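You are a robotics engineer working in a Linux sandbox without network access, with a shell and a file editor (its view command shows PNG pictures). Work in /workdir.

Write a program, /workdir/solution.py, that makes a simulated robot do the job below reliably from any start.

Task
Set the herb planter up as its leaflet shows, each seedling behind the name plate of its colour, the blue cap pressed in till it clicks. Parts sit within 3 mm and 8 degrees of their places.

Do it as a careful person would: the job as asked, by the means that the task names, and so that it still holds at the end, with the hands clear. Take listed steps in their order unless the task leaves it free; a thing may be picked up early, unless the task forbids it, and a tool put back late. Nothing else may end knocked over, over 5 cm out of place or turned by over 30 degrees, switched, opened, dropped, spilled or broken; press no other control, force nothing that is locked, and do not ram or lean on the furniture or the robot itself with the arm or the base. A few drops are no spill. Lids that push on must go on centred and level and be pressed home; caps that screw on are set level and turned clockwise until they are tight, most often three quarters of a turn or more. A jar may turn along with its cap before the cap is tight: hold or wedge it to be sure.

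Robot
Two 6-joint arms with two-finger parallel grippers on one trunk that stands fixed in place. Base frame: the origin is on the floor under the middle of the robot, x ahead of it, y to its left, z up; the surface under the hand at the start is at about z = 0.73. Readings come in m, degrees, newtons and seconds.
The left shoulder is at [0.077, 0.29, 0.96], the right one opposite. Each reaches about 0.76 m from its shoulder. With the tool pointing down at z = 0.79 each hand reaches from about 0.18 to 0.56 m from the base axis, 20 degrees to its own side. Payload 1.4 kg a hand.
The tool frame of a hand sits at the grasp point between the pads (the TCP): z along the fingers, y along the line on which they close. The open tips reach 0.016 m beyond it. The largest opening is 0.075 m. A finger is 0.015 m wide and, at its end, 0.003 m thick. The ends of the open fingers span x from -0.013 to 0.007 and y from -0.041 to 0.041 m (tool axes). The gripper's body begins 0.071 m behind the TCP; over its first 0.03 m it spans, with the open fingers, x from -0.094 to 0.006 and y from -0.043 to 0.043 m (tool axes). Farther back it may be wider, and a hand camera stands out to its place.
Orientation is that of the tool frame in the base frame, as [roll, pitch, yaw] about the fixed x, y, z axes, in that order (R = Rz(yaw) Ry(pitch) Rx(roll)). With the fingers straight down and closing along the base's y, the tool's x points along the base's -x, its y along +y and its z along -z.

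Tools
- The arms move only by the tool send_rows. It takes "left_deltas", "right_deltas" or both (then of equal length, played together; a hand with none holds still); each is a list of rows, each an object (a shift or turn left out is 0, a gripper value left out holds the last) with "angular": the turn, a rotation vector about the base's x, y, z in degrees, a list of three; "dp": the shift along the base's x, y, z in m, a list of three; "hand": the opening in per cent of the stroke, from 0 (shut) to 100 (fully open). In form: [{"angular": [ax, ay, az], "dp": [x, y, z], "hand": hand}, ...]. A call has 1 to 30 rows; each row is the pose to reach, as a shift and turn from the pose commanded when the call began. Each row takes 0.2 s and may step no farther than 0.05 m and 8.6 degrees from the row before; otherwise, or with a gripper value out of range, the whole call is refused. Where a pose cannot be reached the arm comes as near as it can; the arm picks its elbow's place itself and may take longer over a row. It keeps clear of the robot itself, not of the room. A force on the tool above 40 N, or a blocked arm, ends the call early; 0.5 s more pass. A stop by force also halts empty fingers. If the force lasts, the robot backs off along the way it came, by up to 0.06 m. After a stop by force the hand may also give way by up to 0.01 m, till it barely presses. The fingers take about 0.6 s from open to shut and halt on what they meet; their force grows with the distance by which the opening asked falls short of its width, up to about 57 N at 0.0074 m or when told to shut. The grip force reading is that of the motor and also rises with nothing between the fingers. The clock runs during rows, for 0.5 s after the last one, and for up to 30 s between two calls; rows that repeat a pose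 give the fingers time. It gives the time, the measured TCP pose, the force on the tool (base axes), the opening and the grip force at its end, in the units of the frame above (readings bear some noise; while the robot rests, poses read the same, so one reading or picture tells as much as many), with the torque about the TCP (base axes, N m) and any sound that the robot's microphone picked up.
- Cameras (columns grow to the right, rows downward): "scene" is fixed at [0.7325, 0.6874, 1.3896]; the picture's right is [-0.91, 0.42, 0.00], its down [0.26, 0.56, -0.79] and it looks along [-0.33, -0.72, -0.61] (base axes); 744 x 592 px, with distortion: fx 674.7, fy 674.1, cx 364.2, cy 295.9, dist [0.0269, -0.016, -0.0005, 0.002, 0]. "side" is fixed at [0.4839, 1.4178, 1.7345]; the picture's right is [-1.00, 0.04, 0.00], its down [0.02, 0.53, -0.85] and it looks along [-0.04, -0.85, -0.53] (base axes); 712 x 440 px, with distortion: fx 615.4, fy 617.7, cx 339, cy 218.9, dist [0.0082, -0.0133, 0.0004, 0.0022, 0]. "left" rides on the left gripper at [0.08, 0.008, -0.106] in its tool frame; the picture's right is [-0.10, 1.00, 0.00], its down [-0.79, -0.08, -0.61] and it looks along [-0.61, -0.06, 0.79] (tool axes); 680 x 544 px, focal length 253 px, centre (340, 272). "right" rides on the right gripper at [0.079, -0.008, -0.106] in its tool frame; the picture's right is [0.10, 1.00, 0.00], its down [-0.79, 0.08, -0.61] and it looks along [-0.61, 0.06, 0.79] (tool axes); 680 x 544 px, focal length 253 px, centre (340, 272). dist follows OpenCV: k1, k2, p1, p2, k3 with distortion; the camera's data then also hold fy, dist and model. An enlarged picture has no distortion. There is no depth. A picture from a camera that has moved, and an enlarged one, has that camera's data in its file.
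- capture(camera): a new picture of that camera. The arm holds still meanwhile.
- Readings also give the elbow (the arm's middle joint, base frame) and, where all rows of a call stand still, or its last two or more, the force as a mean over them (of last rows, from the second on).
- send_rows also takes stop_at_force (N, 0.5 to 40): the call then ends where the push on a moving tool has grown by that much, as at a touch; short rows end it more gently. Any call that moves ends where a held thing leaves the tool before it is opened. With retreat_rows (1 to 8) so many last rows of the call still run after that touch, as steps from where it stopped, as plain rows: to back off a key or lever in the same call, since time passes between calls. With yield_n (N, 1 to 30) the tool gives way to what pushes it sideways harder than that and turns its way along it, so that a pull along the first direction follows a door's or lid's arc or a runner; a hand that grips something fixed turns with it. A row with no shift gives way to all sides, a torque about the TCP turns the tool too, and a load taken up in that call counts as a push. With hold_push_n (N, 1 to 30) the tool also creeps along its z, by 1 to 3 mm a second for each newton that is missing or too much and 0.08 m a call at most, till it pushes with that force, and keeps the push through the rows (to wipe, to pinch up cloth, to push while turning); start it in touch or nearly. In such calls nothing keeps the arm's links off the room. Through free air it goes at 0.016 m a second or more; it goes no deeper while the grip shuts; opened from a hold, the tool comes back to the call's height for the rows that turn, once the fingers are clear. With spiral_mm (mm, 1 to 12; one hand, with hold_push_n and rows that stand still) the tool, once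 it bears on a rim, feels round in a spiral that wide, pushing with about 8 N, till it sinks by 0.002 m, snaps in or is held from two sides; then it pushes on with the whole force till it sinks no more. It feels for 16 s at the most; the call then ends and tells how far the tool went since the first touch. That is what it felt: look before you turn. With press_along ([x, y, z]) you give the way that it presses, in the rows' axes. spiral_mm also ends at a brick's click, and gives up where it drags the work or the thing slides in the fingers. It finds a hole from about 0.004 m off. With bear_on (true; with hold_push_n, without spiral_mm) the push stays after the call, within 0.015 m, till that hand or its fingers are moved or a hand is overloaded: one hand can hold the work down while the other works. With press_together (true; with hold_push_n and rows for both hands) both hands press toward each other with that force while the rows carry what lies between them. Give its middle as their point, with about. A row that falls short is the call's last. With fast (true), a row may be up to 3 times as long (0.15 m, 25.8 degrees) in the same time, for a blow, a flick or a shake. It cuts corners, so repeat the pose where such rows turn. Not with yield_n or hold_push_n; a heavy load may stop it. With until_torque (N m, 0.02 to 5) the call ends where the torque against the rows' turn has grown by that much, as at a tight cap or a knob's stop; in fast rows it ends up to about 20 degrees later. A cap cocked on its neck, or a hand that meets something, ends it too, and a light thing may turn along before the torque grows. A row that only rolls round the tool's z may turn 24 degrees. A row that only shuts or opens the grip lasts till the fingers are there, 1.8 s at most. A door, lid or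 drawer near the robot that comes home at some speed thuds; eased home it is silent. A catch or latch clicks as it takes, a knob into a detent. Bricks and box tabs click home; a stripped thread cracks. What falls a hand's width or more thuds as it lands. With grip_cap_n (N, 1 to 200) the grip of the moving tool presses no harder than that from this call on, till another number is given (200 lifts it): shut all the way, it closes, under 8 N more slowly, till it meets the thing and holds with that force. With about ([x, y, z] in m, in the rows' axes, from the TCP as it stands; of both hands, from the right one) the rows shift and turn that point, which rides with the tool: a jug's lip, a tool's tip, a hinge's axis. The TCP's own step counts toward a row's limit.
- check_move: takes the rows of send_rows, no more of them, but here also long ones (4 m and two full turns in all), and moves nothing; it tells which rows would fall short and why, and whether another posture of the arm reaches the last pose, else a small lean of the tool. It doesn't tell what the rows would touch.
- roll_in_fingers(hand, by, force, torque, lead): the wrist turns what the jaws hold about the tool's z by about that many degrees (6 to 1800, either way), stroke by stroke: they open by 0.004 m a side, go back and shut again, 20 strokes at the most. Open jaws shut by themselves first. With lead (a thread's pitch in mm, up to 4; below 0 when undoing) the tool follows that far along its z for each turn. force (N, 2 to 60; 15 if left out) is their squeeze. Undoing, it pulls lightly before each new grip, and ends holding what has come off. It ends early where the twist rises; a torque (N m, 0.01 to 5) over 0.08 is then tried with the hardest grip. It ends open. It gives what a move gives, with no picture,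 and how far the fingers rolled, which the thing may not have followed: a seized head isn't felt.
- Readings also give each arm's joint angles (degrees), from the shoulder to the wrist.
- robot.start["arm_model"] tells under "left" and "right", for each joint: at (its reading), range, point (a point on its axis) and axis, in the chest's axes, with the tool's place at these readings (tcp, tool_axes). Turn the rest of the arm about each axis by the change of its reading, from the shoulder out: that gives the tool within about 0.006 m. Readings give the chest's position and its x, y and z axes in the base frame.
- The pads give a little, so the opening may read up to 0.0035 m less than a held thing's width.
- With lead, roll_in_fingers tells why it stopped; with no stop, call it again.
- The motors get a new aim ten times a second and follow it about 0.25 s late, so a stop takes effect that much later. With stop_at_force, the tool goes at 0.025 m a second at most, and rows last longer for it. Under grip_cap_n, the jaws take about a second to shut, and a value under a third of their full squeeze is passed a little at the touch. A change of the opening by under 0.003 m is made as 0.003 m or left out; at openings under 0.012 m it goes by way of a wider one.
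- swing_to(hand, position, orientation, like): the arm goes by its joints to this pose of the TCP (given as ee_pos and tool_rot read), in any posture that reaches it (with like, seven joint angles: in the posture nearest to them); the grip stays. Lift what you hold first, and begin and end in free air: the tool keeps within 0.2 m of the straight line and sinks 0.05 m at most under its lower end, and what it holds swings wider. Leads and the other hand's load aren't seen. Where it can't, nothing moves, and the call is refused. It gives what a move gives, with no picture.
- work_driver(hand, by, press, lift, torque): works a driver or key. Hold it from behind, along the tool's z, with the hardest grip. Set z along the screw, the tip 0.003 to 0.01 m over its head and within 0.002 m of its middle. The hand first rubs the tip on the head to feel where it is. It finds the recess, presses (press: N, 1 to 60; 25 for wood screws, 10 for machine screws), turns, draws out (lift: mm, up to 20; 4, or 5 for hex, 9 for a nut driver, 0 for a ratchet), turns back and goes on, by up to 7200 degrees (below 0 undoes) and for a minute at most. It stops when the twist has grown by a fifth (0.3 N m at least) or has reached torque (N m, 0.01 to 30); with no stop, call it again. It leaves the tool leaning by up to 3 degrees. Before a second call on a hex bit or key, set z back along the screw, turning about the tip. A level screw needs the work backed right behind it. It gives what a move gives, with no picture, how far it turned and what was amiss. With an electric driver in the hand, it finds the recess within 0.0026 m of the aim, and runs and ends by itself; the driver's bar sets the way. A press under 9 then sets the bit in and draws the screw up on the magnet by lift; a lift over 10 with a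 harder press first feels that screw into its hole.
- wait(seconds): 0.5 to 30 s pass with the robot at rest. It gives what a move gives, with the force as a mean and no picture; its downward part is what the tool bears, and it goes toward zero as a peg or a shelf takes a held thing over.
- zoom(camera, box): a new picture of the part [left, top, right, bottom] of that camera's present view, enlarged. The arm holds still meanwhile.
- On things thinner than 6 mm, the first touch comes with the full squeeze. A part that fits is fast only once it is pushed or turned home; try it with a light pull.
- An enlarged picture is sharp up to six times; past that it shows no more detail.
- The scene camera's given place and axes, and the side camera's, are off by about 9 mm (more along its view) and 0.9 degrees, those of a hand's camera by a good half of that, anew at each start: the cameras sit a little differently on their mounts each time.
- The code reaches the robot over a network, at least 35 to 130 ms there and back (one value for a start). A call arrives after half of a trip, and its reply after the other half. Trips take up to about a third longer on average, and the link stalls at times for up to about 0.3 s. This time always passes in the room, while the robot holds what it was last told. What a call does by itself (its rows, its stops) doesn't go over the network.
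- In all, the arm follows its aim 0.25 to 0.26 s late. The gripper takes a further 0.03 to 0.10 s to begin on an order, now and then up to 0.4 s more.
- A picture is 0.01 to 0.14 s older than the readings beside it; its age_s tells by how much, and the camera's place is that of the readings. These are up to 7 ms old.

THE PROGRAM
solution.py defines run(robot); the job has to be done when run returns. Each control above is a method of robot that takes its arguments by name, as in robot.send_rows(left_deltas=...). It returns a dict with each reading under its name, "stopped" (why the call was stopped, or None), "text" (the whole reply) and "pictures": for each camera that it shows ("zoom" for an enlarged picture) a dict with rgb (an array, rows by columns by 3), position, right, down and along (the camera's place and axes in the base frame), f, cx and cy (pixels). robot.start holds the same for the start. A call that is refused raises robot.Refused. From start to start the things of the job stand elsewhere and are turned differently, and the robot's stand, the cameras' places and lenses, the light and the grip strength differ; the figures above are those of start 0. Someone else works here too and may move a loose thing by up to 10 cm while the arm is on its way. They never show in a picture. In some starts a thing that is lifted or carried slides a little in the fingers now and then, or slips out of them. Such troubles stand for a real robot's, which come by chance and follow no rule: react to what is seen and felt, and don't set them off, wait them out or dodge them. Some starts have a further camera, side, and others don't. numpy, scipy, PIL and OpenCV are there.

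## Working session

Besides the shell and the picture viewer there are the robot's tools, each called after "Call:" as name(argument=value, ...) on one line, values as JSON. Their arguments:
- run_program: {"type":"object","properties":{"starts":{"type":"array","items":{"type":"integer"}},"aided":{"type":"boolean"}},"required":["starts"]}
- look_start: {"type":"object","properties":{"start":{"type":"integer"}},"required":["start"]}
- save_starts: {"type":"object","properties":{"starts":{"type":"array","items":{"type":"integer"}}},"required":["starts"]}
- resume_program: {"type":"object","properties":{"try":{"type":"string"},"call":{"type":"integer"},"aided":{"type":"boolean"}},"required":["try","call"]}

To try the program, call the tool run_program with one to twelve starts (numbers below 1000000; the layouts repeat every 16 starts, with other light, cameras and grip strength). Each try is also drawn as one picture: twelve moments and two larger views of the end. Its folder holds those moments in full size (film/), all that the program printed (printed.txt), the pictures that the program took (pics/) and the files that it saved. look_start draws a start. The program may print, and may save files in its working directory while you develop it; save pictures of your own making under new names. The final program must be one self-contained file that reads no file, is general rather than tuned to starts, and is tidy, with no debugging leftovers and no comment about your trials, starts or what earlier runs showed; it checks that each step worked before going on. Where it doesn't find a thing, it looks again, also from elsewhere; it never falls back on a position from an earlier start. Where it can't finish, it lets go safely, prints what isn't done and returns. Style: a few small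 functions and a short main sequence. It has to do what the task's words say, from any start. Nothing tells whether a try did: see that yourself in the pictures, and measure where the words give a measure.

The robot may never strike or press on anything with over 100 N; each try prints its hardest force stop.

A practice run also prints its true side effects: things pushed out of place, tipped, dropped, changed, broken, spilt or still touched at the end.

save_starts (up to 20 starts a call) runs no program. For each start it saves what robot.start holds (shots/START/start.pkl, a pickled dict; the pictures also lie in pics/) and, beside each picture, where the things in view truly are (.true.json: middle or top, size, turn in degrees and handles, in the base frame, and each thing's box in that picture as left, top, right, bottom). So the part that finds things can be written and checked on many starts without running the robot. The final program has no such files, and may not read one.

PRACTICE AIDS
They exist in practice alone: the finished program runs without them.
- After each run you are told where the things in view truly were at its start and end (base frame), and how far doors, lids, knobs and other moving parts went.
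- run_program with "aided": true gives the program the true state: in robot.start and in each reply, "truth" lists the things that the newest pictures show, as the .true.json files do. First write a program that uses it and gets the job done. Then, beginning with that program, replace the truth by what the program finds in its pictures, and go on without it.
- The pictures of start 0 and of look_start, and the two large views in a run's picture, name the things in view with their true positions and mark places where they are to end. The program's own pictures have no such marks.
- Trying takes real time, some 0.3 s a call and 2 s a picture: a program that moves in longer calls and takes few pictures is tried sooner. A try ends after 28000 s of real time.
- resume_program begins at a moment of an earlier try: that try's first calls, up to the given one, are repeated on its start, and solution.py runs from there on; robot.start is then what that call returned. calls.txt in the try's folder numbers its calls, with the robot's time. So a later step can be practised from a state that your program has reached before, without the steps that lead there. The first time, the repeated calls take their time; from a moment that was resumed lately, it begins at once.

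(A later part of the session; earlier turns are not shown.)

Call:
run_program(starts=[96,97,98,99,100,102,103,105,106,108,110,111])

```text
start 96: the program ran to its end; ended at 661 s after 629 calls; force stops 0; side effects: none; picture: runs/024_start96/film.png
truly, at the start (base frame, m): planter lid middle [0.541, -0.115, 0.738], turned 41.0 degrees; growing cup middle [0.648, 0.197, 0.752], turned 88.0 degrees; basil seedling middle [0.34, -0.168, 0.772], turned 163.0 degrees; basil name plate middle [0.321, 0.049, 0.754], turned -138.0 degrees; growing cup middle [0.548, 0.158, 0.752], turned -19.0 degrees; chives seedling middle [0.415, -0.271, 0.772], turned -166.0 degrees; chives name plate middle [0.432, 0.15, 0.754], turned -138.0 degrees; growing cup middle [0.712, 0.023, 0.752], turned 175.0 degrees; thyme seedling middle [0.284, -0.136, 0.772], turned -150.0 degrees; thyme name plate middle [0.376, 0.1, 0.754], turned -138.0 degrees; dipstick middle [0.282, -0.018, 0.77], turned -126.0 degrees; filler cap middle [0.217, -0.115, 0.74], turned 85.0 degrees; label rack middle [0.376, 0.1, 0.738], turned -138.0 degrees; dipstick block middle [0.282, -0.018, 0.744], turned -126.0 degrees; planter trough middle [0.464, -0.026, 0.761], turned -135.0 degrees; wooden tray middle [0.17, -0.339, 0.747], turned -135.0 degrees
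truly, at the end (base frame, m): planter lid middle [0.473, -0.035, 0.793], turned -135.0 degrees; growing cup middle [0.493, -0.014, 0.787], turned 91.0 degrees; basil seedling middle [0.537, 0.029, 0.811], turned -159.0 degrees; basil name plate middle [0.501, 0.068, 0.756], turned -135.0 degrees; growing cup middle [0.538, 0.03, 0.787], turned -49.0 degrees; chives seedling middle [0.494, -0.014, 0.811], turned -130.0 degrees; chives name plate middle [0.456, 0.022, 0.756], turned -135.0 degrees; growing cup middle [0.448, -0.061, 0.787], turned 128.0 degrees; thyme seedling middle [0.448, -0.06, 0.811], turned -175.0 degrees; thyme name plate middle [0.411, -0.022, 0.761], turned -136.0 degrees; dipstick middle [0.392, -0.117, 0.783], turned -138.0 degrees; filler cap middle [0.413, -0.096, 0.804], turned 167.0 degrees; wooden tray middle [0.17, -0.339, 0.747], turned -135.0 degrees; label rack middle [0.378, 0.098, 0.738], turned -138.0 degrees; dipstick block middle [0.284, -0.015, 0.744], turned -126.0 degrees; planter trough middle [0.464, -0.026, 0.761], turned -135.0 degrees
Not seen in place: thyme plate, chives seedling.

start 97: the program ran to its end; ended at 910 s after 819 calls; force stops 1, the hardest at 40 N; side effects: none; picture: runs/024_start97/film.png
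truly, at the start (base frame, m): planter lid middle [0.686, 0.042, 0.738], turned 134.0 degrees; growing cup middle [0.226, 0.096, 0.752], turned -73.0 degrees; basil seedling middle [0.63, -0.11, 0.772], turned -76.0 degrees; basil name plate middle [0.4, -0.103, 0.754], turned -57.0 degrees; growing cup middle [0.303, 0.157, 0.752], turned -87.0 degrees; chives seedling middle [0.722, -0.089, 0.772], turned -65.0 degrees; chives name plate middle [0.319, 0.024, 0.754], turned -57.0 degrees; growing cup middle [0.461, 0.215, 0.752], turned -85.0 degrees; thyme seedling middle [0.57, -0.162, 0.772], turned -67.0 degrees; thyme name plate middle [0.36, -0.039, 0.754], turned -57.0 degrees; dipstick middle [0.497, -0.14, 0.77], turned -22.0 degrees; filler cap middle [0.512, -0.232, 0.74], turned -10.0 degrees; label rack middle [0.36, -0.039, 0.738], turned -57.0 degrees; planter trough middle [0.485, 0.004, 0.761], turned -45.0 degrees; dipstick block middle [0.497, -0.14, 0.744], turned -22.0 degrees; plum jar middle [0.152, 0.23, 0.753], turned -63.0 degrees
truly, at the end (base frame, m): planter lid middle [0.495, 0.015, 0.793], turned -45.0 degrees; growing cup middle [0.43, 0.081, 0.787], turned -133.0 degrees; basil seedling middle [0.431, 0.08, 0.811], turned -64.0 degrees; basil name plate middle [0.394, 0.041, 0.761], turned -44.0 degrees; growing cup middle [0.474, 0.035, 0.787], turned -89.0 degrees; chives seedling middle [0.474, 0.034, 0.811], turned -87.0 degrees; chives name plate middle [0.439, -0.004, 0.756], turned -45.0 degrees; growing cup middle [0.519, -0.01, 0.787], turned -121.0 degrees; thyme seedling middle [0.521, -0.01, 0.811], turned -42.0 degrees; thyme name plate middle [0.485, -0.05, 0.761], turned -44.0 degrees; dipstick middle [0.576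, -0.067, 0.783], turned -9.0 degrees; filler cap middle [0.556, -0.046, 0.804], turned 3.0 degrees; address label middle [0.332, 0.46, 0.805], turned -45.0 degrees; fig jar middle [0.272, 0.35, 0.753], turned -27.0 degrees; lemon jar middle [0.212, 0.29, 0.753], turned -45.0 degrees; label feeder middle [0.351, 0.478, 0.767], turned -45.0 degrees
Looking again, as the basil plate does not go in.
Not seen in place: basil plate, thyme seedling.

start 98: the program ran to its end; ended at 817 s after 740 calls; force stops 1, the hardest at 40 N; side effects: none; picture: runs/024_start98/film.png
truly, at the start (base frame, m): planter lid middle [0.548, -0.139, 0.738], turned -150.0 degrees; growing cup middle [0.605, 0.104, 0.752], turned -69.0 degrees; basil seedling middle [0.355, -0.177, 0.772], turned 2.0 degrees; basil name plate middle [0.346, 0.056, 0.754], turned -132.0 degrees; growing cup middle [0.733, 0.061, 0.752], turned -33.0 degrees; chives seedling middle [0.314, -0.237, 0.772], turned -131.0 degrees; chives name plate middle [0.445, 0.169, 0.754], turned -132.0 degrees; growing cup middle [0.727, 0.159, 0.752], turned 47.0 degrees; thyme seedling middle [0.274, -0.188, 0.772], turned -122.0 degrees; thyme name plate middle [0.396, 0.113, 0.754], turned -132.0 degrees; dipstick middle [0.275, 0.0, 0.77], turned -147.0 degrees; filler cap middle [0.224, -0.044, 0.74], turned 78.0 degrees; dipstick block middle [0.275, 0.0, 0.744], turned -147.0 degrees; label rack middle [0.396, 0.113, 0.738], turned -132.0 degrees; planter trough middle [0.464, -0.026, 0.761], turned -135.0 degrees; wooden tray middle [0.17, -0.339, 0.747], turned -135.0 degrees
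truly, at the end (base frame, m): planter lid middle [0.474, -0.038, 0.793], turned -134.0 degrees; growing cup middle [0.538, 0.028, 0.787], turned -44.0 degrees; basil seedling middle [0.539, 0.027, 0.811], turned 39.0 degrees; basil name plate middle [0.501, 0.066, 0.756], turned -134.0 degrees; growing cup middle [0.494, -0.017, 0.787], turned -12.0 degrees; chives seedling middle [0.495, -0.017, 0.811], turned -133.0 degrees; chives name plate middle [0.456, 0.02, 0.756], turned -133.0 degrees; growing cup middle [0.449, -0.065, 0.787], turned -22.0 degrees; thyme seedling middle [0.45, -0.065, 0.811], turned -146.0 degrees; thyme name plate middle [0.413, -0.024, 0.761], turned -134.0 degrees; dipstick middle [0.395, -0.122, 0.783], turned -172.0 degrees; filler cap middle [0.415, -0.1, 0.804], turned -135.0 degrees; wooden tray middle [0.17, -0.339, 0.747], turned -135.0 degrees; label rack middle [0.396, 0.112, 0.738], turned -131.0 degrees; dipstick block middle [0.279, 0.004, 0.744], turned -147.0 degrees; planter trough middle [0.465, -0.028, 0.761], turned -134.0 degrees
Looking again, as the thyme plate does not go in.
Looking again, as the hand's camera does not see what it should.
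Looking again, as the hand's camera does not see what it should.
Not seen in place: thyme plate, chives seedling.

start 99: the program ran to its end; ended at 685 s after 646 calls; force stops 1, the hardest at 40 N; side effects: none; picture: runs/024_start99/film.png
truly, at the start (base frame, m): planter lid middle [0.583, 0.15, 0.738], turned -46.0 degrees; growing cup middle [0.295, 0.153, 0.752], turned -88.0 degrees; basil seedling middle [0.712, -0.113, 0.772], turned -75.0 degrees; basil name plate middle [0.467, -0.103, 0.754], turned -45.0 degrees; growing cup middle [0.413, 0.315, 0.752], turned -113.0 degrees; chives seedling middle [0.753, -0.066, 0.772], turned -87.0 degrees; chives name plate middle [0.361, 0.003, 0.754], turned -45.0 degrees; growing cup middle [0.739, 0.132, 0.752], turned 137.0 degrees; thyme seedling middle [0.609, -0.131, 0.772], turned -30.0 degrees; thyme name plate middle [0.414, -0.05, 0.754], turned -45.0 degrees; dipstick middle [0.521, -0.165, 0.77], turned -30.0 degrees; filler cap middle [0.52, -0.082, 0.74], turned -34.0 degrees; lemon jar middle [0.247, 0.325, 0.753], turned -45.0 degrees; plum jar middle [0.187, 0.265, 0.753], turned -63.0 degrees; fig jar middle [0.308, 0.385, 0.753], turned -27.0 degrees; planter trough middle [0.52, 0.04, 0.761], turned -45.0 degrees
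truly, at the end (base frame, m): planter lid middle [0.532, 0.051, 0.793], turned -44.0 degrees; growing cup middle [0.558, 0.026, 0.787], turned -75.0 degrees; basil seedling middle [0.468, 0.116, 0.811], turned -51.0 degrees; basil name plate middle [0.431, 0.074, 0.761], turned -44.0 degrees; growing cup middle [0.467, 0.116, 0.787], turned -160.0 degrees; chives seedling middle [0.753, -0.066, 0.772], turned -87.0 degrees; chives name plate middle [0.476, 0.031, 0.756], turned -44.0 degrees; growing cup middle [0.512, 0.072, 0.787], turned 101.0 degrees; thyme seedling middle [0.609, -0.131, 0.772], turned -30.0 degrees; thyme name plate middle [0.523, -0.015, 0.761], turned -43.0 degrees; dipstick middle [0.616, -0.03, 0.783], turned -18.0 degrees; filler cap middle [0.594, -0.009, 0.804], turned -34.0 degrees; address label middle [0.368, 0.495, 0.805], turned -45.0 degrees; fig jar middle [0.308, 0.385, 0.753], turned -27.0 degrees; lemon jar middle [0.247, 0.325, 0.753], turned -45.0 degrees; lime jar middle [0.247, 0.445, 0.753], turned -36.0 degrees
Looking again, as the hand's camera does not see what it should.
Looking again, as the chives seedling is out of reach.
Looking again, as the chives seedling is out of reach.
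Looking again, as the chives seedling is out of reach.
Looking again, as the chives seedling is out of reach.
Looking again, as the chives seedling is out of reach.
Looking again, as the chives seedling is out of reach.
Looking again, as the chives seedling is out of reach.
Looking again, as the chives seedling is out of reach.
Looking again, as the chives seedling is out of reach.
Not seen in place: basil plate, dipstick, basil seedling, chives seedling, thyme seedling.

start 100: the program ran to its end; ended at 801 s after 751 calls; force stops 0; side effects: none; picture: runs/024_start100/film.png
truly, at the start (base frame, m): planter lid middle [0.626, 0.033, 0.738], turned -38.0 degrees; growing cup middle [0.242, 0.07, 0.752], turned 48.0 degrees; basil seedling middle [0.663, -0.143, 0.772], turned -50.0 degrees; basil name plate middle [0.427, -0.11, 0.754], turned -32.0 degrees; growing cup middle [0.403, 0.156, 0.752], turned 139.0 degrees; chives seedling middle [0.728, -0.18, 0.772], turned -151.0 degrees; chives name plate middle [0.3, -0.031, 0.754], turned -32.0 degrees; growing cup middle [0.31, 0.111, 0.752], turned -69.0 degrees; thyme seedling middle [0.678, -0.225, 0.772], turned -59.0 degrees; thyme name plate middle [0.363, -0.07, 0.754], turned -32.0 degrees; dipstick middle [0.499, -0.219, 0.77], turned -48.0 degrees; filler cap middle [0.551, -0.271, 0.74], turned -78.0 degrees; plum jar middle [0.187, 0.194, 0.753], turned -63.0 degrees; label rack middle [0.363, -0.07, 0.738], turned -32.0 degrees; lemon jar middle [0.247, 0.255, 0.753], turned -45.0 degrees; cherry jar middle [0.127, 0.255, 0.753], turned -72.0 degrees
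truly, at the end (base frame, m): planter lid middle [0.53, -0.021, 0.793], turned -45.0 degrees; growing cup middle [0.557, -0.047, 0.787], turned -31.0 degrees; basil seedling middle [0.467, 0.044, 0.811], turned -63.0 degrees; basil name plate middle [0.427, 0.006, 0.756], turned -45.0 degrees; growing cup middle [0.511, -0.001, 0.787], turned 116.0 degrees; chives seedling middle [0.512, -0.001, 0.811], turned -155.0 degrees; chives name plate middle [0.472, -0.039, 0.756], turned -45.0 degrees; growing cup middle [0.465, 0.044, 0.787], turned -83.0 degrees; thyme seedling middle [0.557, -0.046, 0.811], turned -48.0 degrees; thyme name plate middle [0.518, -0.085, 0.756], turned -45.0 degrees; dipstick middle [0.612, -0.102, 0.783], turned -71.0 degrees; filler cap middle [0.59, -0.082, 0.804], turned -78.0 degrees; address label middle [0.368, 0.424, 0.805], turned -45.0 degrees; fig jar middle [0.308, 0.315, 0.753], turned -27.0 degrees; lime jar middle [0.247, 0.375, 0.753], turned -36.0 degrees; label feeder middle [0.386, 0.443, 0.767], turned -45.0 degrees
Looking again, as the lid slipped out of the fingers.
Looking again, as the hand's camera does not see what it should.
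Looking again, as the hand's camera does not see what it should.
Looking again, as the hand's camera does not see what it should.
Looking again, as the hand's camera does not see what it should.
Looking again, as the hand's camera does not see what it should.
The planter is set up.

start 102: the program ran to its end; ended at 822 s after 749 calls; force stops 3, the hardest at 44 N; side effects: none; picture: runs/024_start102/film.png
truly, at the start (base frame, m): planter lid middle [0.552, -0.113, 0.738], turned -135.0 degrees; growing cup middle [0.648, 0.101, 0.752], turned -77.0 degrees; basil seedling middle [0.354, -0.185, 0.772], turned -158.0 degrees; basil name plate middle [0.347, 0.024, 0.754], turned -136.0 degrees; growing cup middle [0.737, 0.028, 0.752], turned 91.0 degrees; chives seedling middle [0.471, -0.287, 0.772], turned -118.0 degrees; chives name plate middle [0.455, 0.128, 0.754], turned -136.0 degrees; growing cup middle [0.61, -0.162, 0.752], turned 64.0 degrees; thyme seedling middle [0.257, -0.15, 0.772], turned 76.0 degrees; thyme name plate middle [0.401, 0.076, 0.754], turned -136.0 degrees; dipstick middle [0.27, -0.032, 0.77], turned -129.0 degrees; filler cap middle [0.2, -0.069, 0.74], turned -115.0 degrees; label rack middle [0.401, 0.076, 0.738], turned -136.0 degrees; dipstick block middle [0.27, -0.032, 0.744], turned -129.0 degrees; planter trough middle [0.464, -0.026, 0.761], turned -135.0 degrees; wooden tray middle [0.17, -0.339, 0.747], turned -135.0 degrees
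truly, at the end (base frame, m): planter lid middle [0.477, -0.041, 0.793], turned -133.0 degrees; growing cup middle [0.452, -0.067, 0.787], turned -136.0 degrees; basil seedling middle [0.539, 0.025, 0.811], turned -123.0 degrees; basil name plate middle [0.501, 0.064, 0.756], turned -133.0 degrees; growing cup middle [0.496, -0.021, 0.787], turned 119.0 degrees; chives seedling middle [0.496, -0.021, 0.811], turned -82.0 degrees; chives name plate middle [0.457, 0.018, 0.756], turned -132.0 degrees; growing cup middle [0.539, 0.026, 0.787], turned 100.0 degrees; thyme seedling middle [0.453, -0.068, 0.811], turned 28.0 degrees; thyme name plate middle [0.413, -0.029, 0.761], turned -133.0 degrees; dipstick middle [0.398, -0.125, 0.783], turned -147.0 degrees; filler cap middle [0.418, -0.103, 0.804], turned -69.0 degrees; wooden tray middle [0.17, -0.339, 0.747], turned -135.0 degrees; label rack middle [0.402, 0.075, 0.738], turned -136.0 degrees; dipstick block middle [0.244, -0.052, 0.744], turned -143.0 degrees; planter trough middle [0.467, -0.03, 0.761], turned -133.0 degrees
Looking again, as the fingers missed the cap.
Looking again, as the fingers missed the cap.
Looking again, as the fingers missed the cap.
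Looking again, as the fingers missed the cap.
Not seen in place: thyme plate, thyme seedling.

start 103: the program ran to its end; ended at 708 s after 675 calls; force stops 0; side effects: none; picture: runs/024_start103/film.png
truly, at the start (base frame, m): planter lid middle [0.647, -0.061, 0.738], turned 89.0 degrees; growing cup middle [0.475, 0.211, 0.752], turned 129.0 degrees; basil seedling middle [0.492, -0.219, 0.772], turned -115.0 degrees; basil name plate middle [0.336, -0.005, 0.754], turned -81.0 degrees; growing cup middle [0.569, 0.176, 0.752], turned 0.0 degrees; chives seedling middle [0.577, -0.16, 0.772], turned 90.0 degrees; chives name plate middle [0.312, 0.143, 0.754], turned -81.0 degrees; growing cup middle [0.494, 0.303, 0.752], turned 16.0 degrees; thyme seedling middle [0.402, -0.17, 0.772], turned -99.0 degrees; thyme name plate middle [0.324, 0.069, 0.754], turned -81.0 degrees; dipstick middle [0.299, -0.096, 0.77], turned -67.0 degrees; filler cap middle [0.382, -0.241, 0.74], turned -48.0 degrees; dipstick block middle [0.299, -0.096, 0.744], turned -67.0 degrees; label rack middle [0.324, 0.069, 0.738], turned -81.0 degrees; planter trough middle [0.446, 0.01, 0.761], turned -90.0 degrees; plum jar middle [0.37, 0.405, 0.753], turned -108.0 degrees
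truly, at the end (base frame, m): planter lid middle [0.46, 0.01, 0.793], turned -90.0 degrees; growing cup middle [0.46, 0.102, 0.787], turned 57.0 degrees; basil seedling middle [0.461, 0.103, 0.811], turned -78.0 degrees; basil name plate middle [0.406, 0.102, 0.756], turned -90.0 degrees; growing cup middle [0.461, 0.038, 0.787], turned -72.0 degrees; chives seedling middle [0.462, 0.038, 0.811], turned 114.0 degrees; chives name plate middle [0.406, 0.038, 0.756], turned -89.0 degrees; growing cup middle [0.461, -0.026, 0.787], turned -70.0 degrees; thyme seedling middle [0.462, -0.027, 0.811], turned -87.0 degrees; thyme name plate middle [0.406, -0.025, 0.756], turned -90.0 degrees; dipstick middle [0.461, -0.105, 0.783], turned -30.0 degrees; filler cap middle [0.461, -0.076, 0.804], turned -11.0 degrees; plum jar middle [0.37, 0.405, 0.753], turned -108.0 degrees; lemon jar middle [0.455, 0.405, 0.753], turned -90.0 degrees; cherry jar middle [0.37, 0.49, 0.753], turned -117.0 degrees; wooden tray middle [0.46, -0.42, 0.747], turned -90.0 degrees
Looking again, as the fingers missed the lid.
The planter is set up.

start 105: the program ran to its end; ended at 1125 s after 966 calls; force stops 0; side effects: none; picture: runs/024_start105/film.png
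truly, at the start (base frame, m): planter lid middle [0.41, 0.261, 0.738], turned 147.0 degrees; growing cup middle [0.194, 0.147, 0.752], turned 62.0 degrees; basil seedling middle [0.618, 0.026, 0.772], turned -58.0 degrees; basil name plate middle [0.341, -0.053, 0.754], turned -57.0 degrees; growing cup middle [0.299, 0.171, 0.752], turned 60.0 degrees; chives seedling middle [0.636, -0.061, 0.772], turned 16.0 degrees; chives name plate middle [0.259, 0.072, 0.754], turned -57.0 degrees; growing cup middle [0.576, 0.119, 0.752], turned 78.0 degrees; thyme seedling middle [0.584, -0.152, 0.772], turned -33.0 degrees; thyme name plate middle [0.3, 0.01, 0.754], turned -57.0 degrees; dipstick middle [0.437, -0.14, 0.77], turned -71.0 degrees; filler cap middle [0.5, -0.203, 0.74], turned -25.0 degrees; label rack middle [0.3, 0.01, 0.738], turned -57.0 degrees; planter trough middle [0.45, 0.04, 0.761], turned -45.0 degrees; lemon jar middle [0.177, 0.325, 0.753], turned -45.0 degrees; plum jar middle [0.117, 0.265, 0.753], turned -63.0 degrees
truly, at the end (base frame, m): planter lid middle [0.46, 0.05, 0.793], turned -45.0 degrees; growing cup middle [0.485, 0.024, 0.787], turned 147.0 degrees; basil seedling middle [0.394, 0.114, 0.811], turned -46.0 degrees; basil name plate middle [0.357, 0.076, 0.756], turned -44.0 degrees; growing cup middle [0.393, 0.115, 0.787], turned 36.0 degrees; chives seedling middle [0.441, 0.07, 0.811], turned 16.0 degrees; chives name plate middle [0.401, 0.031, 0.756], turned -45.0 degrees; growing cup middle [0.441, 0.07, 0.787], turned 54.0 degrees; thyme seedling middle [0.486, 0.025, 0.811], turned -9.0 degrees; thyme name plate middle [0.447, -0.014, 0.756], turned -44.0 degrees; dipstick middle [0.542, -0.033, 0.783], turned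 -59.0 degrees; filler cap middle [0.521, -0.011, 0.804], turned 0.0 degrees; address label middle [0.297, 0.495, 0.805], turned -45.0 degrees; fig jar middle [0.237, 0.385, 0.753], turned -27.0 degrees; lemon jar middle [0.177, 0.325, 0.753], turned -45.0 degrees; label feeder middle [0.315, 0.513, 0.767], turned -45.0 degrees
Looking again, as the basil plate does not go in.
Looking again, as the basil plate does not go in.
Looking again, as the thyme plate does not go in.
Not seen in place: basil seedling, thyme seedling.

start 106: the program ran to its end; ended at 785 s after 736 calls; force stops 0; side effects: none; picture: runs/024_start106/film.png
truly, at the start (base frame, m): planter lid middle [0.672, 0.112, 0.738], turned 135.0 degrees; growing cup middle [0.265, 0.153, 0.752], turned -84.0 degrees; basil seedling middle [0.702, -0.122, 0.772], turned 90.0 degrees; basil name plate middle [0.441, -0.088, 0.754], turned -62.0 degrees; growing cup middle [0.376, 0.159, 0.752], turned -45.0 degrees; chives seedling middle [0.718, -0.027, 0.772], turned -141.0 degrees; chives name plate middle [0.371, 0.044, 0.754], turned -62.0 degrees; growing cup middle [0.396, 0.291, 0.752], turned 10.0 degrees; thyme seedling middle [0.624, -0.107, 0.772], turned 152.0 degrees; thyme name plate middle [0.406, -0.022, 0.754], turned -62.0 degrees; dipstick middle [0.538, -0.114, 0.77], turned -75.0 degrees; filler cap middle [0.593, -0.222, 0.74], turned -19.0 degrees; label rack middle [0.406, -0.022, 0.738], turned -62.0 degrees; lemon jar middle [0.247, 0.325, 0.753], turned -45.0 degrees; plum jar middle [0.187, 0.265, 0.753], turned -63.0 degrees; fig jar middle [0.308, 0.385, 0.753], turned -27.0 degrees
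truly, at the end (base frame, m): planter lid middle [0.531, 0.05, 0.793], turned -45.0 degrees; growing cup middle [0.512, 0.069, 0.787], turned -60.0 degrees; basil seedling middle [0.466, 0.115, 0.811], turned 126.0 degrees; basil name plate middle [0.428, 0.076, 0.756], turned -44.0 degrees; growing cup middle [0.466, 0.115, 0.787], turned -69.0 degrees; chives seedling middle [0.513, 0.07, 0.811], turned -128.0 degrees; chives name plate middle [0.474, 0.031, 0.756], turned -45.0 degrees; growing cup middle [0.555, 0.024, 0.787], turned -36.0 degrees; thyme seedling middle [0.556, 0.024, 0.811], turned 164.0 degrees; thyme name plate middle [0.52, -0.015, 0.761], turned -45.0 degrees; dipstick middle [0.613, -0.033, 0.783], turned -75.0 degrees; filler cap middle [0.592, -0.011, 0.804], turned -8.0 degrees; address label middle [0.368, 0.495, 0.805], turned -45.0 degrees; fig jar middle [0.308, 0.385, 0.753], turned -27.0 degrees; lemon jar middle [0.247, 0.325, 0.753], turned -45.0 degrees; lime jar middle [0.247, 0.445, 0.753], turned -36.0 degrees
Not seen in place: thyme seedling.

start 108: the program ran to its end; ended at 866 s after 748 calls; force stops 1, the hardest at 40 N; side effects: none; picture: runs/024_start108/film.png
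truly, at the start (base frame, m): planter lid middle [0.467, 0.259, 0.738], turned 118.0 degrees; growing cup middle [0.199, 0.132, 0.752], turned -124.0 degrees; basil seedling middle [0.614, 0.033, 0.772], turned -35.0 degrees; basil name plate middle [0.338, -0.07, 0.754], turned -52.0 degrees; growing cup middle [0.314, 0.182, 0.752], turned 150.0 degrees; chives seedling middle [0.62, -0.09, 0.772], turned -170.0 degrees; chives name plate middle [0.246, 0.048, 0.754], turned -52.0 degrees; growing cup middle [0.267, 0.296, 0.752], turned -50.0 degrees; thyme seedling middle [0.56, -0.12, 0.772], turned -174.0 degrees; thyme name plate middle [0.292, -0.011, 0.754], turned -52.0 degrees; dipstick middle [0.458, -0.105, 0.77], turned -69.0 degrees; filler cap middle [0.485, -0.167, 0.74], turned -36.0 degrees; planter trough middle [0.45, 0.04, 0.761], turned -45.0 degrees; fig jar middle [0.237, 0.385, 0.753], turned -27.0 degrees; lemon jar middle [0.177, 0.325, 0.753], turned -45.0 degrees; label rack middle [0.292, -0.011, 0.738], turned -52.0 degrees
truly, at the end (base frame, m): planter lid middle [0.459, 0.05, 0.793], turned -45.0 degrees; growing cup middle [0.485, 0.024, 0.787], turned -28.0 degrees; basil seedling middle [0.393, 0.114, 0.811], turned -23.0 degrees; basil name plate middle [0.357, 0.076, 0.756], turned -44.0 degrees; growing cup middle [0.44, 0.069, 0.787], turned 165.0 degrees; chives seedling middle [0.441, 0.068, 0.811], turned -142.0 degrees; chives name plate middle [0.402, 0.031, 0.756], turned -45.0 degrees; growing cup middle [0.393, 0.114, 0.787], turned -49.0 degrees; thyme seedling middle [0.486, 0.024, 0.811], turned -162.0 degrees; thyme name plate middle [0.447, -0.014, 0.756], turned -44.0 degrees; dipstick middle [0.542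, -0.033, 0.783], turned -56.0 degrees; filler cap middle [0.52, -0.011, 0.804], turned -12.0 degrees; address label middle [0.297, 0.495, 0.805], turned -45.0 degrees; fig jar middle [0.237, 0.385, 0.753], turned -27.0 degrees; lemon jar middle [0.177, 0.325, 0.753], turned -45.0 degrees; label feeder middle [0.315, 0.513, 0.767], turned -45.0 degrees
Looking again, as the basil plate does not go in.
Looking again, as the cup 2 is not where it was.
Looking again, as the hand's camera does not see what it should.
Looking again, as the fingers missed the chives seedling.
The planter is set up.

start 110: the program ran to its end; ended at 822 s after 730 calls; force stops 1, the hardest at 40 N; side effects: none; picture: runs/024_start110/film.png
truly, at the start (base frame, m): planter lid middle [0.63, 0.162, 0.738], turned 161.0 degrees; growing cup middle [0.321, 0.142, 0.752], turned -22.0 degrees; basil seedling middle [0.677, -0.07, 0.772], turned 136.0 degrees; basil name plate middle [0.431, -0.077, 0.754], turned -40.0 degrees; growing cup middle [0.398, 0.315, 0.752], turned 107.0 degrees; chives seedling middle [0.723, -0.026, 0.772], turned 45.0 degrees; chives name plate middle [0.317, 0.02, 0.754], turned -40.0 degrees; growing cup middle [0.268, 0.22, 0.752], turned -89.0 degrees; thyme seedling middle [0.618, -0.116, 0.772], turned -16.0 degrees; thyme name plate middle [0.374, -0.029, 0.754], turned -40.0 degrees; dipstick middle [0.522, -0.172, 0.77], turned -50.0 degrees; filler cap middle [0.58, -0.226, 0.74], turned -65.0 degrees; label rack middle [0.374, -0.029, 0.738], turned -40.0 degrees; plum jar middle [0.187, 0.265, 0.753], turned -63.0 degrees; dipstick block middle [0.522, -0.172, 0.744], turned -50.0 degrees; lemon jar middle [0.247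, 0.325, 0.753], turned -45.0 degrees
truly, at the end (base frame, m): planter lid middle [0.532, 0.05, 0.793], turned -45.0 degrees; growing cup middle [0.513, 0.07, 0.787], turned -35.0 degrees; basil seedling middle [0.677, -0.07, 0.772], turned 136.0 degrees; basil name plate middle [0.429, 0.076, 0.756], turned -44.0 degrees; growing cup middle [0.467, 0.115, 0.787], turned 59.0 degrees; chives seedling middle [0.723, -0.026, 0.772], turned 45.0 degrees; chives name plate middle [0.474, 0.031, 0.756], turned -44.0 degrees; growing cup middle [0.557, 0.024, 0.787], turned -146.0 degrees; thyme seedling middle [0.618, -0.116, 0.772], turned -16.0 degrees; thyme name plate middle [0.521, -0.015, 0.761], turned -44.0 degrees; dipstick middle [0.615, -0.032, 0.783], turned -39.0 degrees; filler cap middle [0.593, -0.01, 0.804], turned -66.0 degrees; address label middle [0.368, 0.495, 0.805], turned -45.0 degrees; fig jar middle [0.308, 0.385, 0.753], turned -27.0 degrees; lemon jar middle [0.247, 0.325, 0.753], turned -45.0 degrees; lime jar middle [0.247, 0.445, 0.753], turned -36.0 degrees
Looking again, as the basil plate does not go in.
Looking again, as the basil seedling is not where it was.
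Looking again, as the basil seedling is not where it was.
Looking again, as the hand's camera does not see what it should.
Looking again, as the basil seedling is not where it was.
Looking again, as the hand's camera does not see what it should.
Looking again, as the basil seedling is not where it was.
Looking again, as the hand's camera does not see what it should.
Looking again, as the hand's camera does not see what it should.
Looking again, as the basil seedling is not where it was.
Not seen in place: basil seedling, chives seedling, thyme seedling.

start 111: the program ran to its end; ended at 779 s after 729 calls; force stops 0; side effects: none; picture: runs/024_start111/film.png
truly, at the start (base frame, m): planter lid middle [0.593, -0.086, 0.738], turned -144.0 degrees; growing cup middle [0.541, 0.181, 0.752], turned 42.0 degrees; basil seedling middle [0.32, -0.205, 0.772], turned -107.0 degrees; basil name plate middle [0.355, 0.014, 0.754], turned -126.0 degrees; growing cup middle [0.773, 0.079, 0.752], turned -21.0 degrees; chives seedling middle [0.388, -0.218, 0.772], turned 148.0 degrees; chives name plate middle [0.442, 0.136, 0.754], turned -126.0 degrees; growing cup middle [0.606, 0.213, 0.752], turned 44.0 degrees; thyme seedling middle [0.301, -0.119, 0.772], turned -156.0 degrees; thyme name plate middle [0.398, 0.075, 0.754], turned -126.0 degrees; dipstick middle [0.288, -0.032, 0.77], turned -137.0 degrees; filler cap middle [0.225, -0.115, 0.74], turned -26.0 degrees; label rack middle [0.398, 0.075, 0.738], turned -126.0 degrees; dipstick block middle [0.288, -0.032, 0.744], turned -137.0 degrees; planter trough middle [0.464, -0.026, 0.761], turned -135.0 degrees; wooden tray middle [0.17, -0.339, 0.747], turned -135.0 degrees
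truly, at the end (base frame, m): planter lid middle [0.473, -0.036, 0.793], turned -135.0 degrees; growing cup middle [0.448, -0.061, 0.787], turned 37.0 degrees; basil seedling middle [0.538, 0.028, 0.811], turned -71.0 degrees; basil name plate middle [0.501, 0.068, 0.756], turned -135.0 degrees; growing cup middle [0.492, -0.016, 0.787], turned -18.0 degrees; chives seedling middle [0.493, -0.016, 0.811], turned 172.0 degrees; chives name plate middle [0.456, 0.022, 0.756], turned -135.0 degrees; growing cup middle [0.537, 0.029, 0.787], turned 33.0 degrees; thyme seedling middle [0.447, -0.061, 0.811], turned -156.0 degrees; thyme name plate middle [0.411, -0.023, 0.756], turned -135.0 degrees; dipstick middle [0.392, -0.118, 0.783], turned -153.0 degrees; filler cap middle [0.412, -0.096, 0.804], turned 9.0 degrees; wooden tray middle [0.17, -0.339, 0.747], turned -135.0 degrees; label rack middle [0.401, 0.074, 0.738], turned -125.0 degrees; dipstick block middle [0.287, -0.024, 0.744], turned -136.0 degrees; planter trough middle [0.464, -0.026, 0.761], turned -135.0 degrees
Looking again, as the fingers missed the cap.
The planter is set up.
```

```bash
cd /workdir/runs; for s in 96 98 106; do echo "== $s"; grep -v " find \|--- call\|refind\|moving\|register" 024_start$s/log.txt | awk '/thyme plate (left|right)/{p=1} /\] lid (left|right)/{p=0} p' | cut -c1-190 | head -30; done
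```

```text
== 96
[15 325s] thyme plate right final width 4 [ 51.4 497.  -15.5 161.4   3.    9.5] [ 37.9 433.4 -13.5 161.3  -1.9  -5.7]
[16 337s] pick 1.04 [ 6.5 -7.8 40.7 -1.3 -0.1  0.5] [ 0.1  1.4 -7.8  2.1  0.4 -1.7]
[17 343s] pick 0.96 [ 2.6 -0.3  1.2 -0.2 -0.4 -0.4] [ 0.1  1.5 -7.9  2.2  0.6 -1.6]
[18 348s] pick 0.94 [-0.3 -0.9  0.4 -0.1  0.1 -0.1] [ 0.1  1.7 -7.7  2.3  0.6 -1.6]
[18 351s] held 3.00 0.89 [-0.2  0.3 -0.1  0.   0.1  0.1]
[19 370s] hover [ 2.6  1.6 23.5 -0.3 -0.4 -0.1] 1.00 [86. 91. 98. 88. 55.] [-0.5  0.4 -0.2  0.1 -0.5 -0.1]
[20 384s] hover [ 1.2  0.4  0.4 -0.1 -0.3 -0. ] 0.96 [100. 101. 103. 102.  84.] [-0.5  0.4 -0.2  0.1 -0.6 -0.3]
[21 399s] hover [-1.  -0.7 -0.9  0.3  0.1  0. ] 0.95 [103.  91. 105.  91.  85.] [-0.5  0.4 -0.   0.1 -0.4 -0.3]
[22 413s] hover [ 0.9 -0.5  0.5 -0.1 -0.   0. ] 0.95 [100.  92. 105.  93.  84.] [-0.5  0.4 -0.2  0.  -0.5 -0.3]
[22 417s] press 4 {} [ 2.8 -0.2  6.8 -0.1 -5.9  0. ] [-3.9, -2.2, 9.9] 
[22 422s] press 4 {} [ 3.  -0.4  6.8  0.  -7.6  0.1] [0.9, 2.0, 7.8] 
[22 428s] press 4 {} [ 2.6 -0.5  6.1 -0.  -9.1  0.1] [1.5, 2.9, 6.4] 
[22 434s] press 4 {} [  1.4  -0.1   5.2  -0.  -10.7   0.2] [2.6, 2.4, 7.3] 
[23 445s] hover [-18.6   0.    8.9   0.5   4.3  -0.3] 0.98 [100. 100. 101.  85.  87.] [-1.1  0.4 -0.1  0.1 -0.1 -0.2]
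[24 463s] hover [-3.3 -0.6  0.2 -0.5  1.1  0.3] 0.96 [102. 102. 100.  95.  85.] [-0.9  0.5 -0.3  0.1  0.1 -0.3]
[25 476s] hover [-0.6  0.5 -0.2  0.1 -0.  -0.2] 0.96 [102.  99. 103. 100.  86.] [-0.9  0.5 -0.4  0.1 -0.1 -0.3]
[25 482s] press 4 {} [ 2.5  0.8  7.8  0.1 -6.2 -0.2] [1.7, 0.9, 5.6] 
[25 487s] press 4 {} [ 2.8  0.6  6.8  0.1 -7.7 -0.2] [1.4, 1.2, 6.6] 
[25 492s] press 4 {} [ 2.   0.1  5.7  0.2 -9.3 -0. ] [2.5, 1.4, 7.4] 
[25 497s] press 4 {} [  0.8  -0.1   4.4   0.2 -10.9  -0. ] [0.6, 3.1, 8.7] 
[25 501s] lower 0.00 [-2.6  0.1  1.4 -0.2  0.9  0.3]
[26 515s] placed [89. 85. 71. 57. 36.] [ 1.  -0.4  1.3 -0.2 -2.  -0.2]
== 98
[14 309s] thyme plate right final width 4 [ 49.  525.3 -15.6 163.6  -2.4   1.6] [ 36.5 439.8 -13.6 163.7  -4.8  -6. ]
[15 323s] pick 0.91 [ 9.9  1.  46.9 -0.7 -0.9  1.3] [ 1.7  2.9 -2.5 -0.9  3.5 -0.9]
[16 329s] pick 0.99 [-0.5 -0.5  2.4 -0.4 -0.1 -0.1] [ 1.6  4.6 -2.2 -0.6  3.6 -1. ]
[16 333s] held 2.90 0.87 [-0.1  0.1 -0.   0.5  0.   0.6]
[17 363s] hover [-0.1  1.1 19.7 -0.7  0.3  0.3] 1.12 [103. 103. 103.  95.  79.] [ 0.3  0.3 -0.5  0.4  0.2 -0.2]
[18 377s] hover [ 0.3  1.3  1.2 -0.  -0.1  0.5] 1.09 [ 97. 103. 104.  96.  82.] [ 0.4  0.4 -0.7  0.5  0.3 -0.3]
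[19 391s] hover [-1.1 -0.4 -0.8  0.4  0.2 -0.4] 1.09 [ 99. 103. 103.  97.  85.] [ 0.5  0.4 -0.7  0.4  0.2 -0.1]
[20 405s] hover [ 0.7  0.7  0.4 -0.3 -0.1 -0. ] 1.09 [ 94. 103. 101.  96.  80.] [ 0.6  0.4 -0.9  0.4  0.1 -0.2]
[20 411s] press 4 {} [ 2.5  0.5  7.3 -0.3 -6.  -0. ] [-2.7, -1.0, 10.0] 
[20 416s] press 4 {} [ 2.7 -0.3  7.  -0.2 -7.7  0. ] [0.8, 1.3, 7.6] 
[20 422s] press 4 {} [ 2.4 -0.   6.  -0.4 -9.3  0.1] [-1.3, -0.1, 6.6] 
[20 428s] press 4 {} [  1.5  -0.8   5.2  -0.3 -10.7   0.2] [-1.8, -1.4, 5.5] 
[21 440s] hover [-18.9   0.8   9.5   0.4   4.1  -0.4] 1.12 [ 90.  96. 101. 103.  89.] [ 0.6  0.4 -0.6  0.5  0.2 -0.2]
[22 457s] hover [-2.8  0.6  0.3 -0.2  0.1  0.3] 1.09 [ 89. 102. 101.  99.  78.] [ 0.5  0.3 -0.7  0.4  0.1 -0.2]
[23 470s] hover [ 1.1  0.2  0.8 -0.2  0.5 -0.2] 1.09 [ 89. 104. 101.  96.  84.] [ 0.6  0.3 -0.8  0.4  0.4 -0.1]
[23 475s] press 4 {} [ 2.2  0.1  7.1 -0.1 -5.4 -0.2] [-4.0, -3.5, 7.7] 
[23 482s] press 4 {} [ 2.3  0.6  6.7 -0.1 -7.  -0.1] [-1.2, -1.5, 7.1] 
[23 487s] press 4 {} [ 1.6 -0.7  5.8  0.  -8.3 -0. ] [0.5, 0.9, 7.9] 
[23 494s] press 4 {} [ 0.9 -0.6  5.1 -0.1 -9.8  0. ] [2.3, 1.3, 7.8] 
[24 507s] hover [-19.7   2.2   9.4   0.4   3.5   0. ] 1.12 [ 92. 101. 106. 105.  81.] [ 0.5  0.3 -0.7  0.3 -0.2 -0.4]
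[25 524s] hover [-1.7 -1.5  0.1 -0.5  0.5  0.1] 1.10 [100. 104. 106.  95.  84.] [ 0.6  0.4 -0.7  0.5  0.2 -0.3]
[26 539s] hover [ 0.5  0.1  0.1  0.   0.  -0.2] 1.10 [ 95. 104. 101.  92.  84.] [ 0.6  0.4 -0.9  0.5 -0.1 -0.2]
[26 544s] press 4 {} [ 3.2 -0.   7.   0.1 -6.1 -0.1] [-2.8, -1.1, 8.4] 
[26 551s] press 4 {} [ 3.4  0.1  6.5  0.1 -7.6 -0.1] [0.6, 0.7, 6.9] 
[26 556s] press 4 {} [ 2.7 -0.7  5.9  0.1 -9.2  0. ] [0.8, 1.5, 7.2] 
[26 562s] press 4 {} [  1.5  -0.8   5.1  -0.  -10.6   0.1] [0.7, 1.3, 8.2] 
[26 562s] TROUBLE the thyme plate does not go in
[28 619s] hover [ 6.3 -1.7 14.7 -0.6  0.7  0.3] 1.12 [ 96. 103. 104. 101.  76.] [ 0.9  0.3 -0.8  0.5  0.  -0.1]
[29 638s] hover [-0.3 -0.7 -0.1 -0.1 -0.  -0.3] 1.10 [ 98. 105. 104.  93.  84.] [ 0.7  0.3 -0.9  0.4 -0.1 -0.2]
[29 645s] press 4 {} [ 2.  -1.2 12.3 -0.1 -6.1 -0.4] [-0.8, 1.0, 6.3] 
== 106
[16 389s] thyme plate left final width 4 [-42.2 442.7 -15.2 156.3   6.7  17. ] [-34.5 523.2 -13.2 155.3   2.9   8.4]
[17 397s] pick 0.95 [-2.2  2.1 46.   0.6 -0.1 -0.2] [ 0.7 -0.7 -3.7  0.2  1.8  2. ]
[18 404s] pick 0.92 [ 0.5  0.6  5.1 -0.3  0.2 -0.2] [ 0.8 -0.5 -2.1  0.3  1.8  1.8]
[19 409s] pick 0.92 [ 1.3 -0.1  0.2 -0.  -0.1  0.2] [ 0.7 -0.2 -2.2  0.3  1.7  1.8]
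[19 415s] held 2.90 0.83 [-0.   0.5 -0.   0.5  0.   0.5]
[20 432s] hover [-0.8 -0.6 21.4 -0.7 -0.3 -0.2] 1.02 [87. 78. 83. 89. 81.] [-0.2  0.6 -0.6 -0.1  0.2  0.8]
[21 449s] hover [-0.4 -1.1 -2.  -0.3  0.3  0.2] 1.04 [82. 80. 93. 94. 84.] [-0.3  0.5 -0.9 -0.4 -0.1  0.7]
[22 467s] hover [ 3.  -0.  -1.6  0.2 -0.2  0.3] 1.05 [83. 75. 90. 95. 92.] [ 0.1  0.6 -0.9 -0.4 -0.3  0.6]
[23 482s] hover [-0.9  0.6  2.3  0.3  0.2 -0. ] 1.02 [79. 90. 95. 92. 87.] [ 0.2  0.7 -0.8 -0.2 -0.4  0.5]
[23 487s] press 4 {} [-3.9  0.8 11.6  0.2  6.3  0.1] [-2.9, 2.5, 7.0] 
[23 497s] press 4 {} [-4.7 -1.4  7.1 -0.3  6.6  0.4] [-3.2, 2.1, 6.3] 
[23 502s] press 4 {} [-4.9 -2.3  6.7 -0.5  8.2  0.5] [3.5, -1.8, 6.8] 
[23 509s] press 4 {} [-4.8 -2.6  5.3 -0.6 10.   0.4] [3.4, -1.4, 7.6] 
[24 527s] hover [11.8  1.9  8.6  0.2 -3.1 -0.3] 1.05 [94. 85. 87. 96. 91.] [ 0.2  0.6 -1.  -0.3 -0.1  0.6]
[25 547s] hover [ 5.9  1.7 -2.2  0.4 -0.7  0.2] 1.05 [91. 84. 95. 98. 82.] [ 0.1  0.7 -1.  -0.4 -0.5  0.5]
[26 565s] hover [-1.5  0.3  1.4  0.1  0.2 -0.3] 1.02 [85. 86. 96. 94. 82.] [ 0.5  0.7 -0.9 -0.3 -0.4  0.4]
[27 585s] hover [-2.  -1.1  0.3 -0.   0.1  0.1] 1.03 [73. 87. 96. 95. 85.] [ 0.1  0.7 -1.  -0.2 -0.1  0.5]
[27 591s] press 4 {} [-2.7 -0.5  7.   0.2  5.7  0.1] [-7.1, 4.0, 6.3] 
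[27 598s] press 4 {} [-3.2 -1.9  6.5 -0.2  7.5  0.3] [2.4, -2.0, 6.4] 
[27 605s] press 4 {} [-2.6 -3.   5.6 -0.4  9.   0.4] [3.7, -2.1, 5.9] 
[27 613s] press 4 {} [-1.9 -2.9  4.3 -0.5 10.7  0.4] [-0.2, -0.4, 7.3] 
[27 621s] lower 0.00 [-0.5 -0.1  1.2  0.1  0.5  0.1]
[28 644s] placed [88. 89. 41. 47. 27.] [-0.3  0.4  1.4  0.6 -0.8  0. ]
```

```bash
cd /workdir/runs; for s in 96 97 98 99 100 102 103 105 106 108 110 111; do echo "== $s"; grep " end " 024_start$s/log.txt | sed 's/\] /]\n/g' | grep "plate\|seedling" | tr '\n' ' ' | sed 's/  */ /g' | cut -c1-400; echo; done
```

```text
== 96
end basil plate [ 0.9 -0.3 -0.6 -0.4 0.5 -0.1] chives plate [ 0.3 -0.1 -0.5 -0.1 0.1 0.1] thyme plate [ 3.2 -0.8 5.8 -1.5 -8.7 -0.6] basil seedling [-0.9 0. 0.6 -0.2 0.1 0. ] chives seedling [ 3.2 -0.1 0.8 0.2 -1.9 0. ] thyme seedling [ 0.3 1.6 2. 1.8 -0.1 0. ] 

== 97
end basil plate [-3. -1.2 3.2 -2.2 7.3 -0.1] chives plate [-0.3 -0.6 -0.7 -0.5 0.5 -0.5] thyme plate [-0.9 1.1 1.8 2.7 1.5 0.7] basil seedling [ 1. -0.8 1.1 -0.4 -0.1 0. ] chives seedling [ 1.4 0.8 0.9 1.3 -1.1 -0. ] thyme seedling [ 2.5 -1.1 2.9 -1.1 -1.8 -0. ] 

== 98
end basil plate [ 1.1 -0.2 -0.7 0.1 -0.3 0.7] chives plate [ 0.1 -0.1 -0.6 -0.2 -0.4 1.3] thyme plate [ 3.5 -0.9 2.8 -2.9 -3.7 0.7] basil seedling [ 0.2 -1. 0.7 -0.1 0.5 -0. ] chives seedling [ 2.2 2.1 0.7 1.3 -1.4 -0. ] thyme seedling [ 1. 0.2 1.9 -1.2 -0.1 -0. ] 

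== 99
end basil plate [-1.1 -2.6 -0.3 -4.7 0.9 0.6] chives plate [-0. -0.2 -0.7 0.1 -0.2 -0.1] thyme plate [-0.6 0.1 0. -2.7 0.4 -3.9] basil seedling [ 0.9 -2.9 1.7 -2.8 0.1 0. ] chives seedling [ 240.7 -137.5 -39.6 0.7 -0.2 -0. ] thyme seedling [ 50.8 -156.6 -39.4 0.4 -0.4 -0. ] 

== 100
end basil plate [ 0. -0.4 -0.8 0.1 0.7 -1.2] chives plate [-0. -0.1 -0.7 0.2 0.6 -0.7] thyme plate [-0.5 0.1 -0.6 0.4 0.4 -0.7] basil seedling [ 1.7 -0.1 1.2 -0.7 -0.9 0. ] chives seedling [ 1.4 0.3 0.6 0.1 -0.4 0. ] thyme seedling [-0.8 -1.5 1.7 -3.2 1.4 -0. ] 

== 102
end basil plate [ 0.8 -0.3 -0.5 -0.1 0.1 0.8] chives plate [ 0.4 -0.2 -0.5 -0.1 0.3 1.5] thyme plate [ 2.8 -0.3 3.6 -0.7 -4.4 -0.4] basil seedling [-1.3 -0.8 0.7 -0.5 0.3 -0. ] chives seedling [-0.1 -0.3 0.6 -0.1 -0.5 0. ] thyme seedling [ 0.3 2. 3.3 1.3 0.6 -0. ] 

== 103
end basil plate [ 0. 0.6 -0.8 0.2 0.2 -0.5] chives plate [-0.3 0.6 -0.7 -0.1 0.7 -0.3] thyme plate [ 0.2 0.3 -0.1 0.3 0.7 -0.4] basil seedling [-0.9 -0.8 1.4 -1.4 1.6 -0. ] chives seedling [-0.9 -0.2 0.7 -0.1 1.8 0. ] thyme seedling [ 1.3 0.1 1.7 1.6 -1.3 -0. ] 

== 105
end basil plate [-0.9 0.4 -0.7 0.8 0.8 -0.3] chives plate [ 0.2 0.9 -0.6 0.6 0.9 -1.4] thyme plate [-0.7 0.5 -0.5 0.6 0.7 -0.1] basil seedling [-0.7 -2.8 2.1 -2.9 1.2 0. ] chives seedling [ 0.5 0.1 0.7 0.1 -0.4 -0. ] thyme seedling [ 2.1 -0.5 2.6 -1.3 -1.4 0. ] 

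== 106
end basil plate [-0.5 0.2 -0.8 -0.2 0.6 -0.3] chives plate [-0.8 0.2 -0.6 0.2 0.7 -0.7] thyme plate [-1.4 1.8 1. 0.6 2.1 -3.5] basil seedling [ 0.2 -0.1 0.5 0. 0.1 0. ] chives seedling [ 0.6 -0.5 0.6 -0.6 0.1 0. ] thyme seedling [-0.5 -0.1 3.1 -0.3 0.6 -0. ] 

== 108
end basil plate [-0.9 0.1 -0.6 0.1 0.5 -0.3] chives plate [-0.7 -0.4 -1. 0.5 0.8 -1.3] thyme plate [-1.3 0.4 -0.7 0.6 0.5 0.1] basil seedling [-0.3 -0.8 0.6 -0.8 0.3 -0. ] chives seedling [ 0.8 -1.3 0.8 -0.5 -0.5 -0. ] thyme seedling [ 1.4 -1.7 2.2 0.3 -0.4 0. ] 

== 110
end basil plate [-0.9 0.4 -0.7 0.7 0.8 -0.3] chives plate [-1.1 0.3 -0.6 0.3 0.5 -0.2] thyme plate [-0.8 -0.9 1. -0.8 0.6 0.5] basil seedling [ 211.4 -184.2 -38.1 0.5 -0.6 0. ] chives seedling [211.6 -95.4 -37.2 0.4 -0.6 -0. ] thyme seedling [ 62.9 -139.9 -38.6 0.3 -0.6 0. ] 

== 111
end basil plate [ 1. -0.2 -0.8 0.4 -0.5 1.4] chives plate [ 0.3 -0.2 -0.7 0.4 0.2 0.9] thyme plate [ 0.9 -0.1 -0.2 0.1 0.1 0.5] basil seedling [ 0.1 -1.8 0.8 -0.7 -0.1 0. ] chives seedling [ 1.4 1.2 0.7 1.3 -0.2 -0. ] thyme seedling [-1.8 1.3 2.1 2.4 0.7 0. ] 
```

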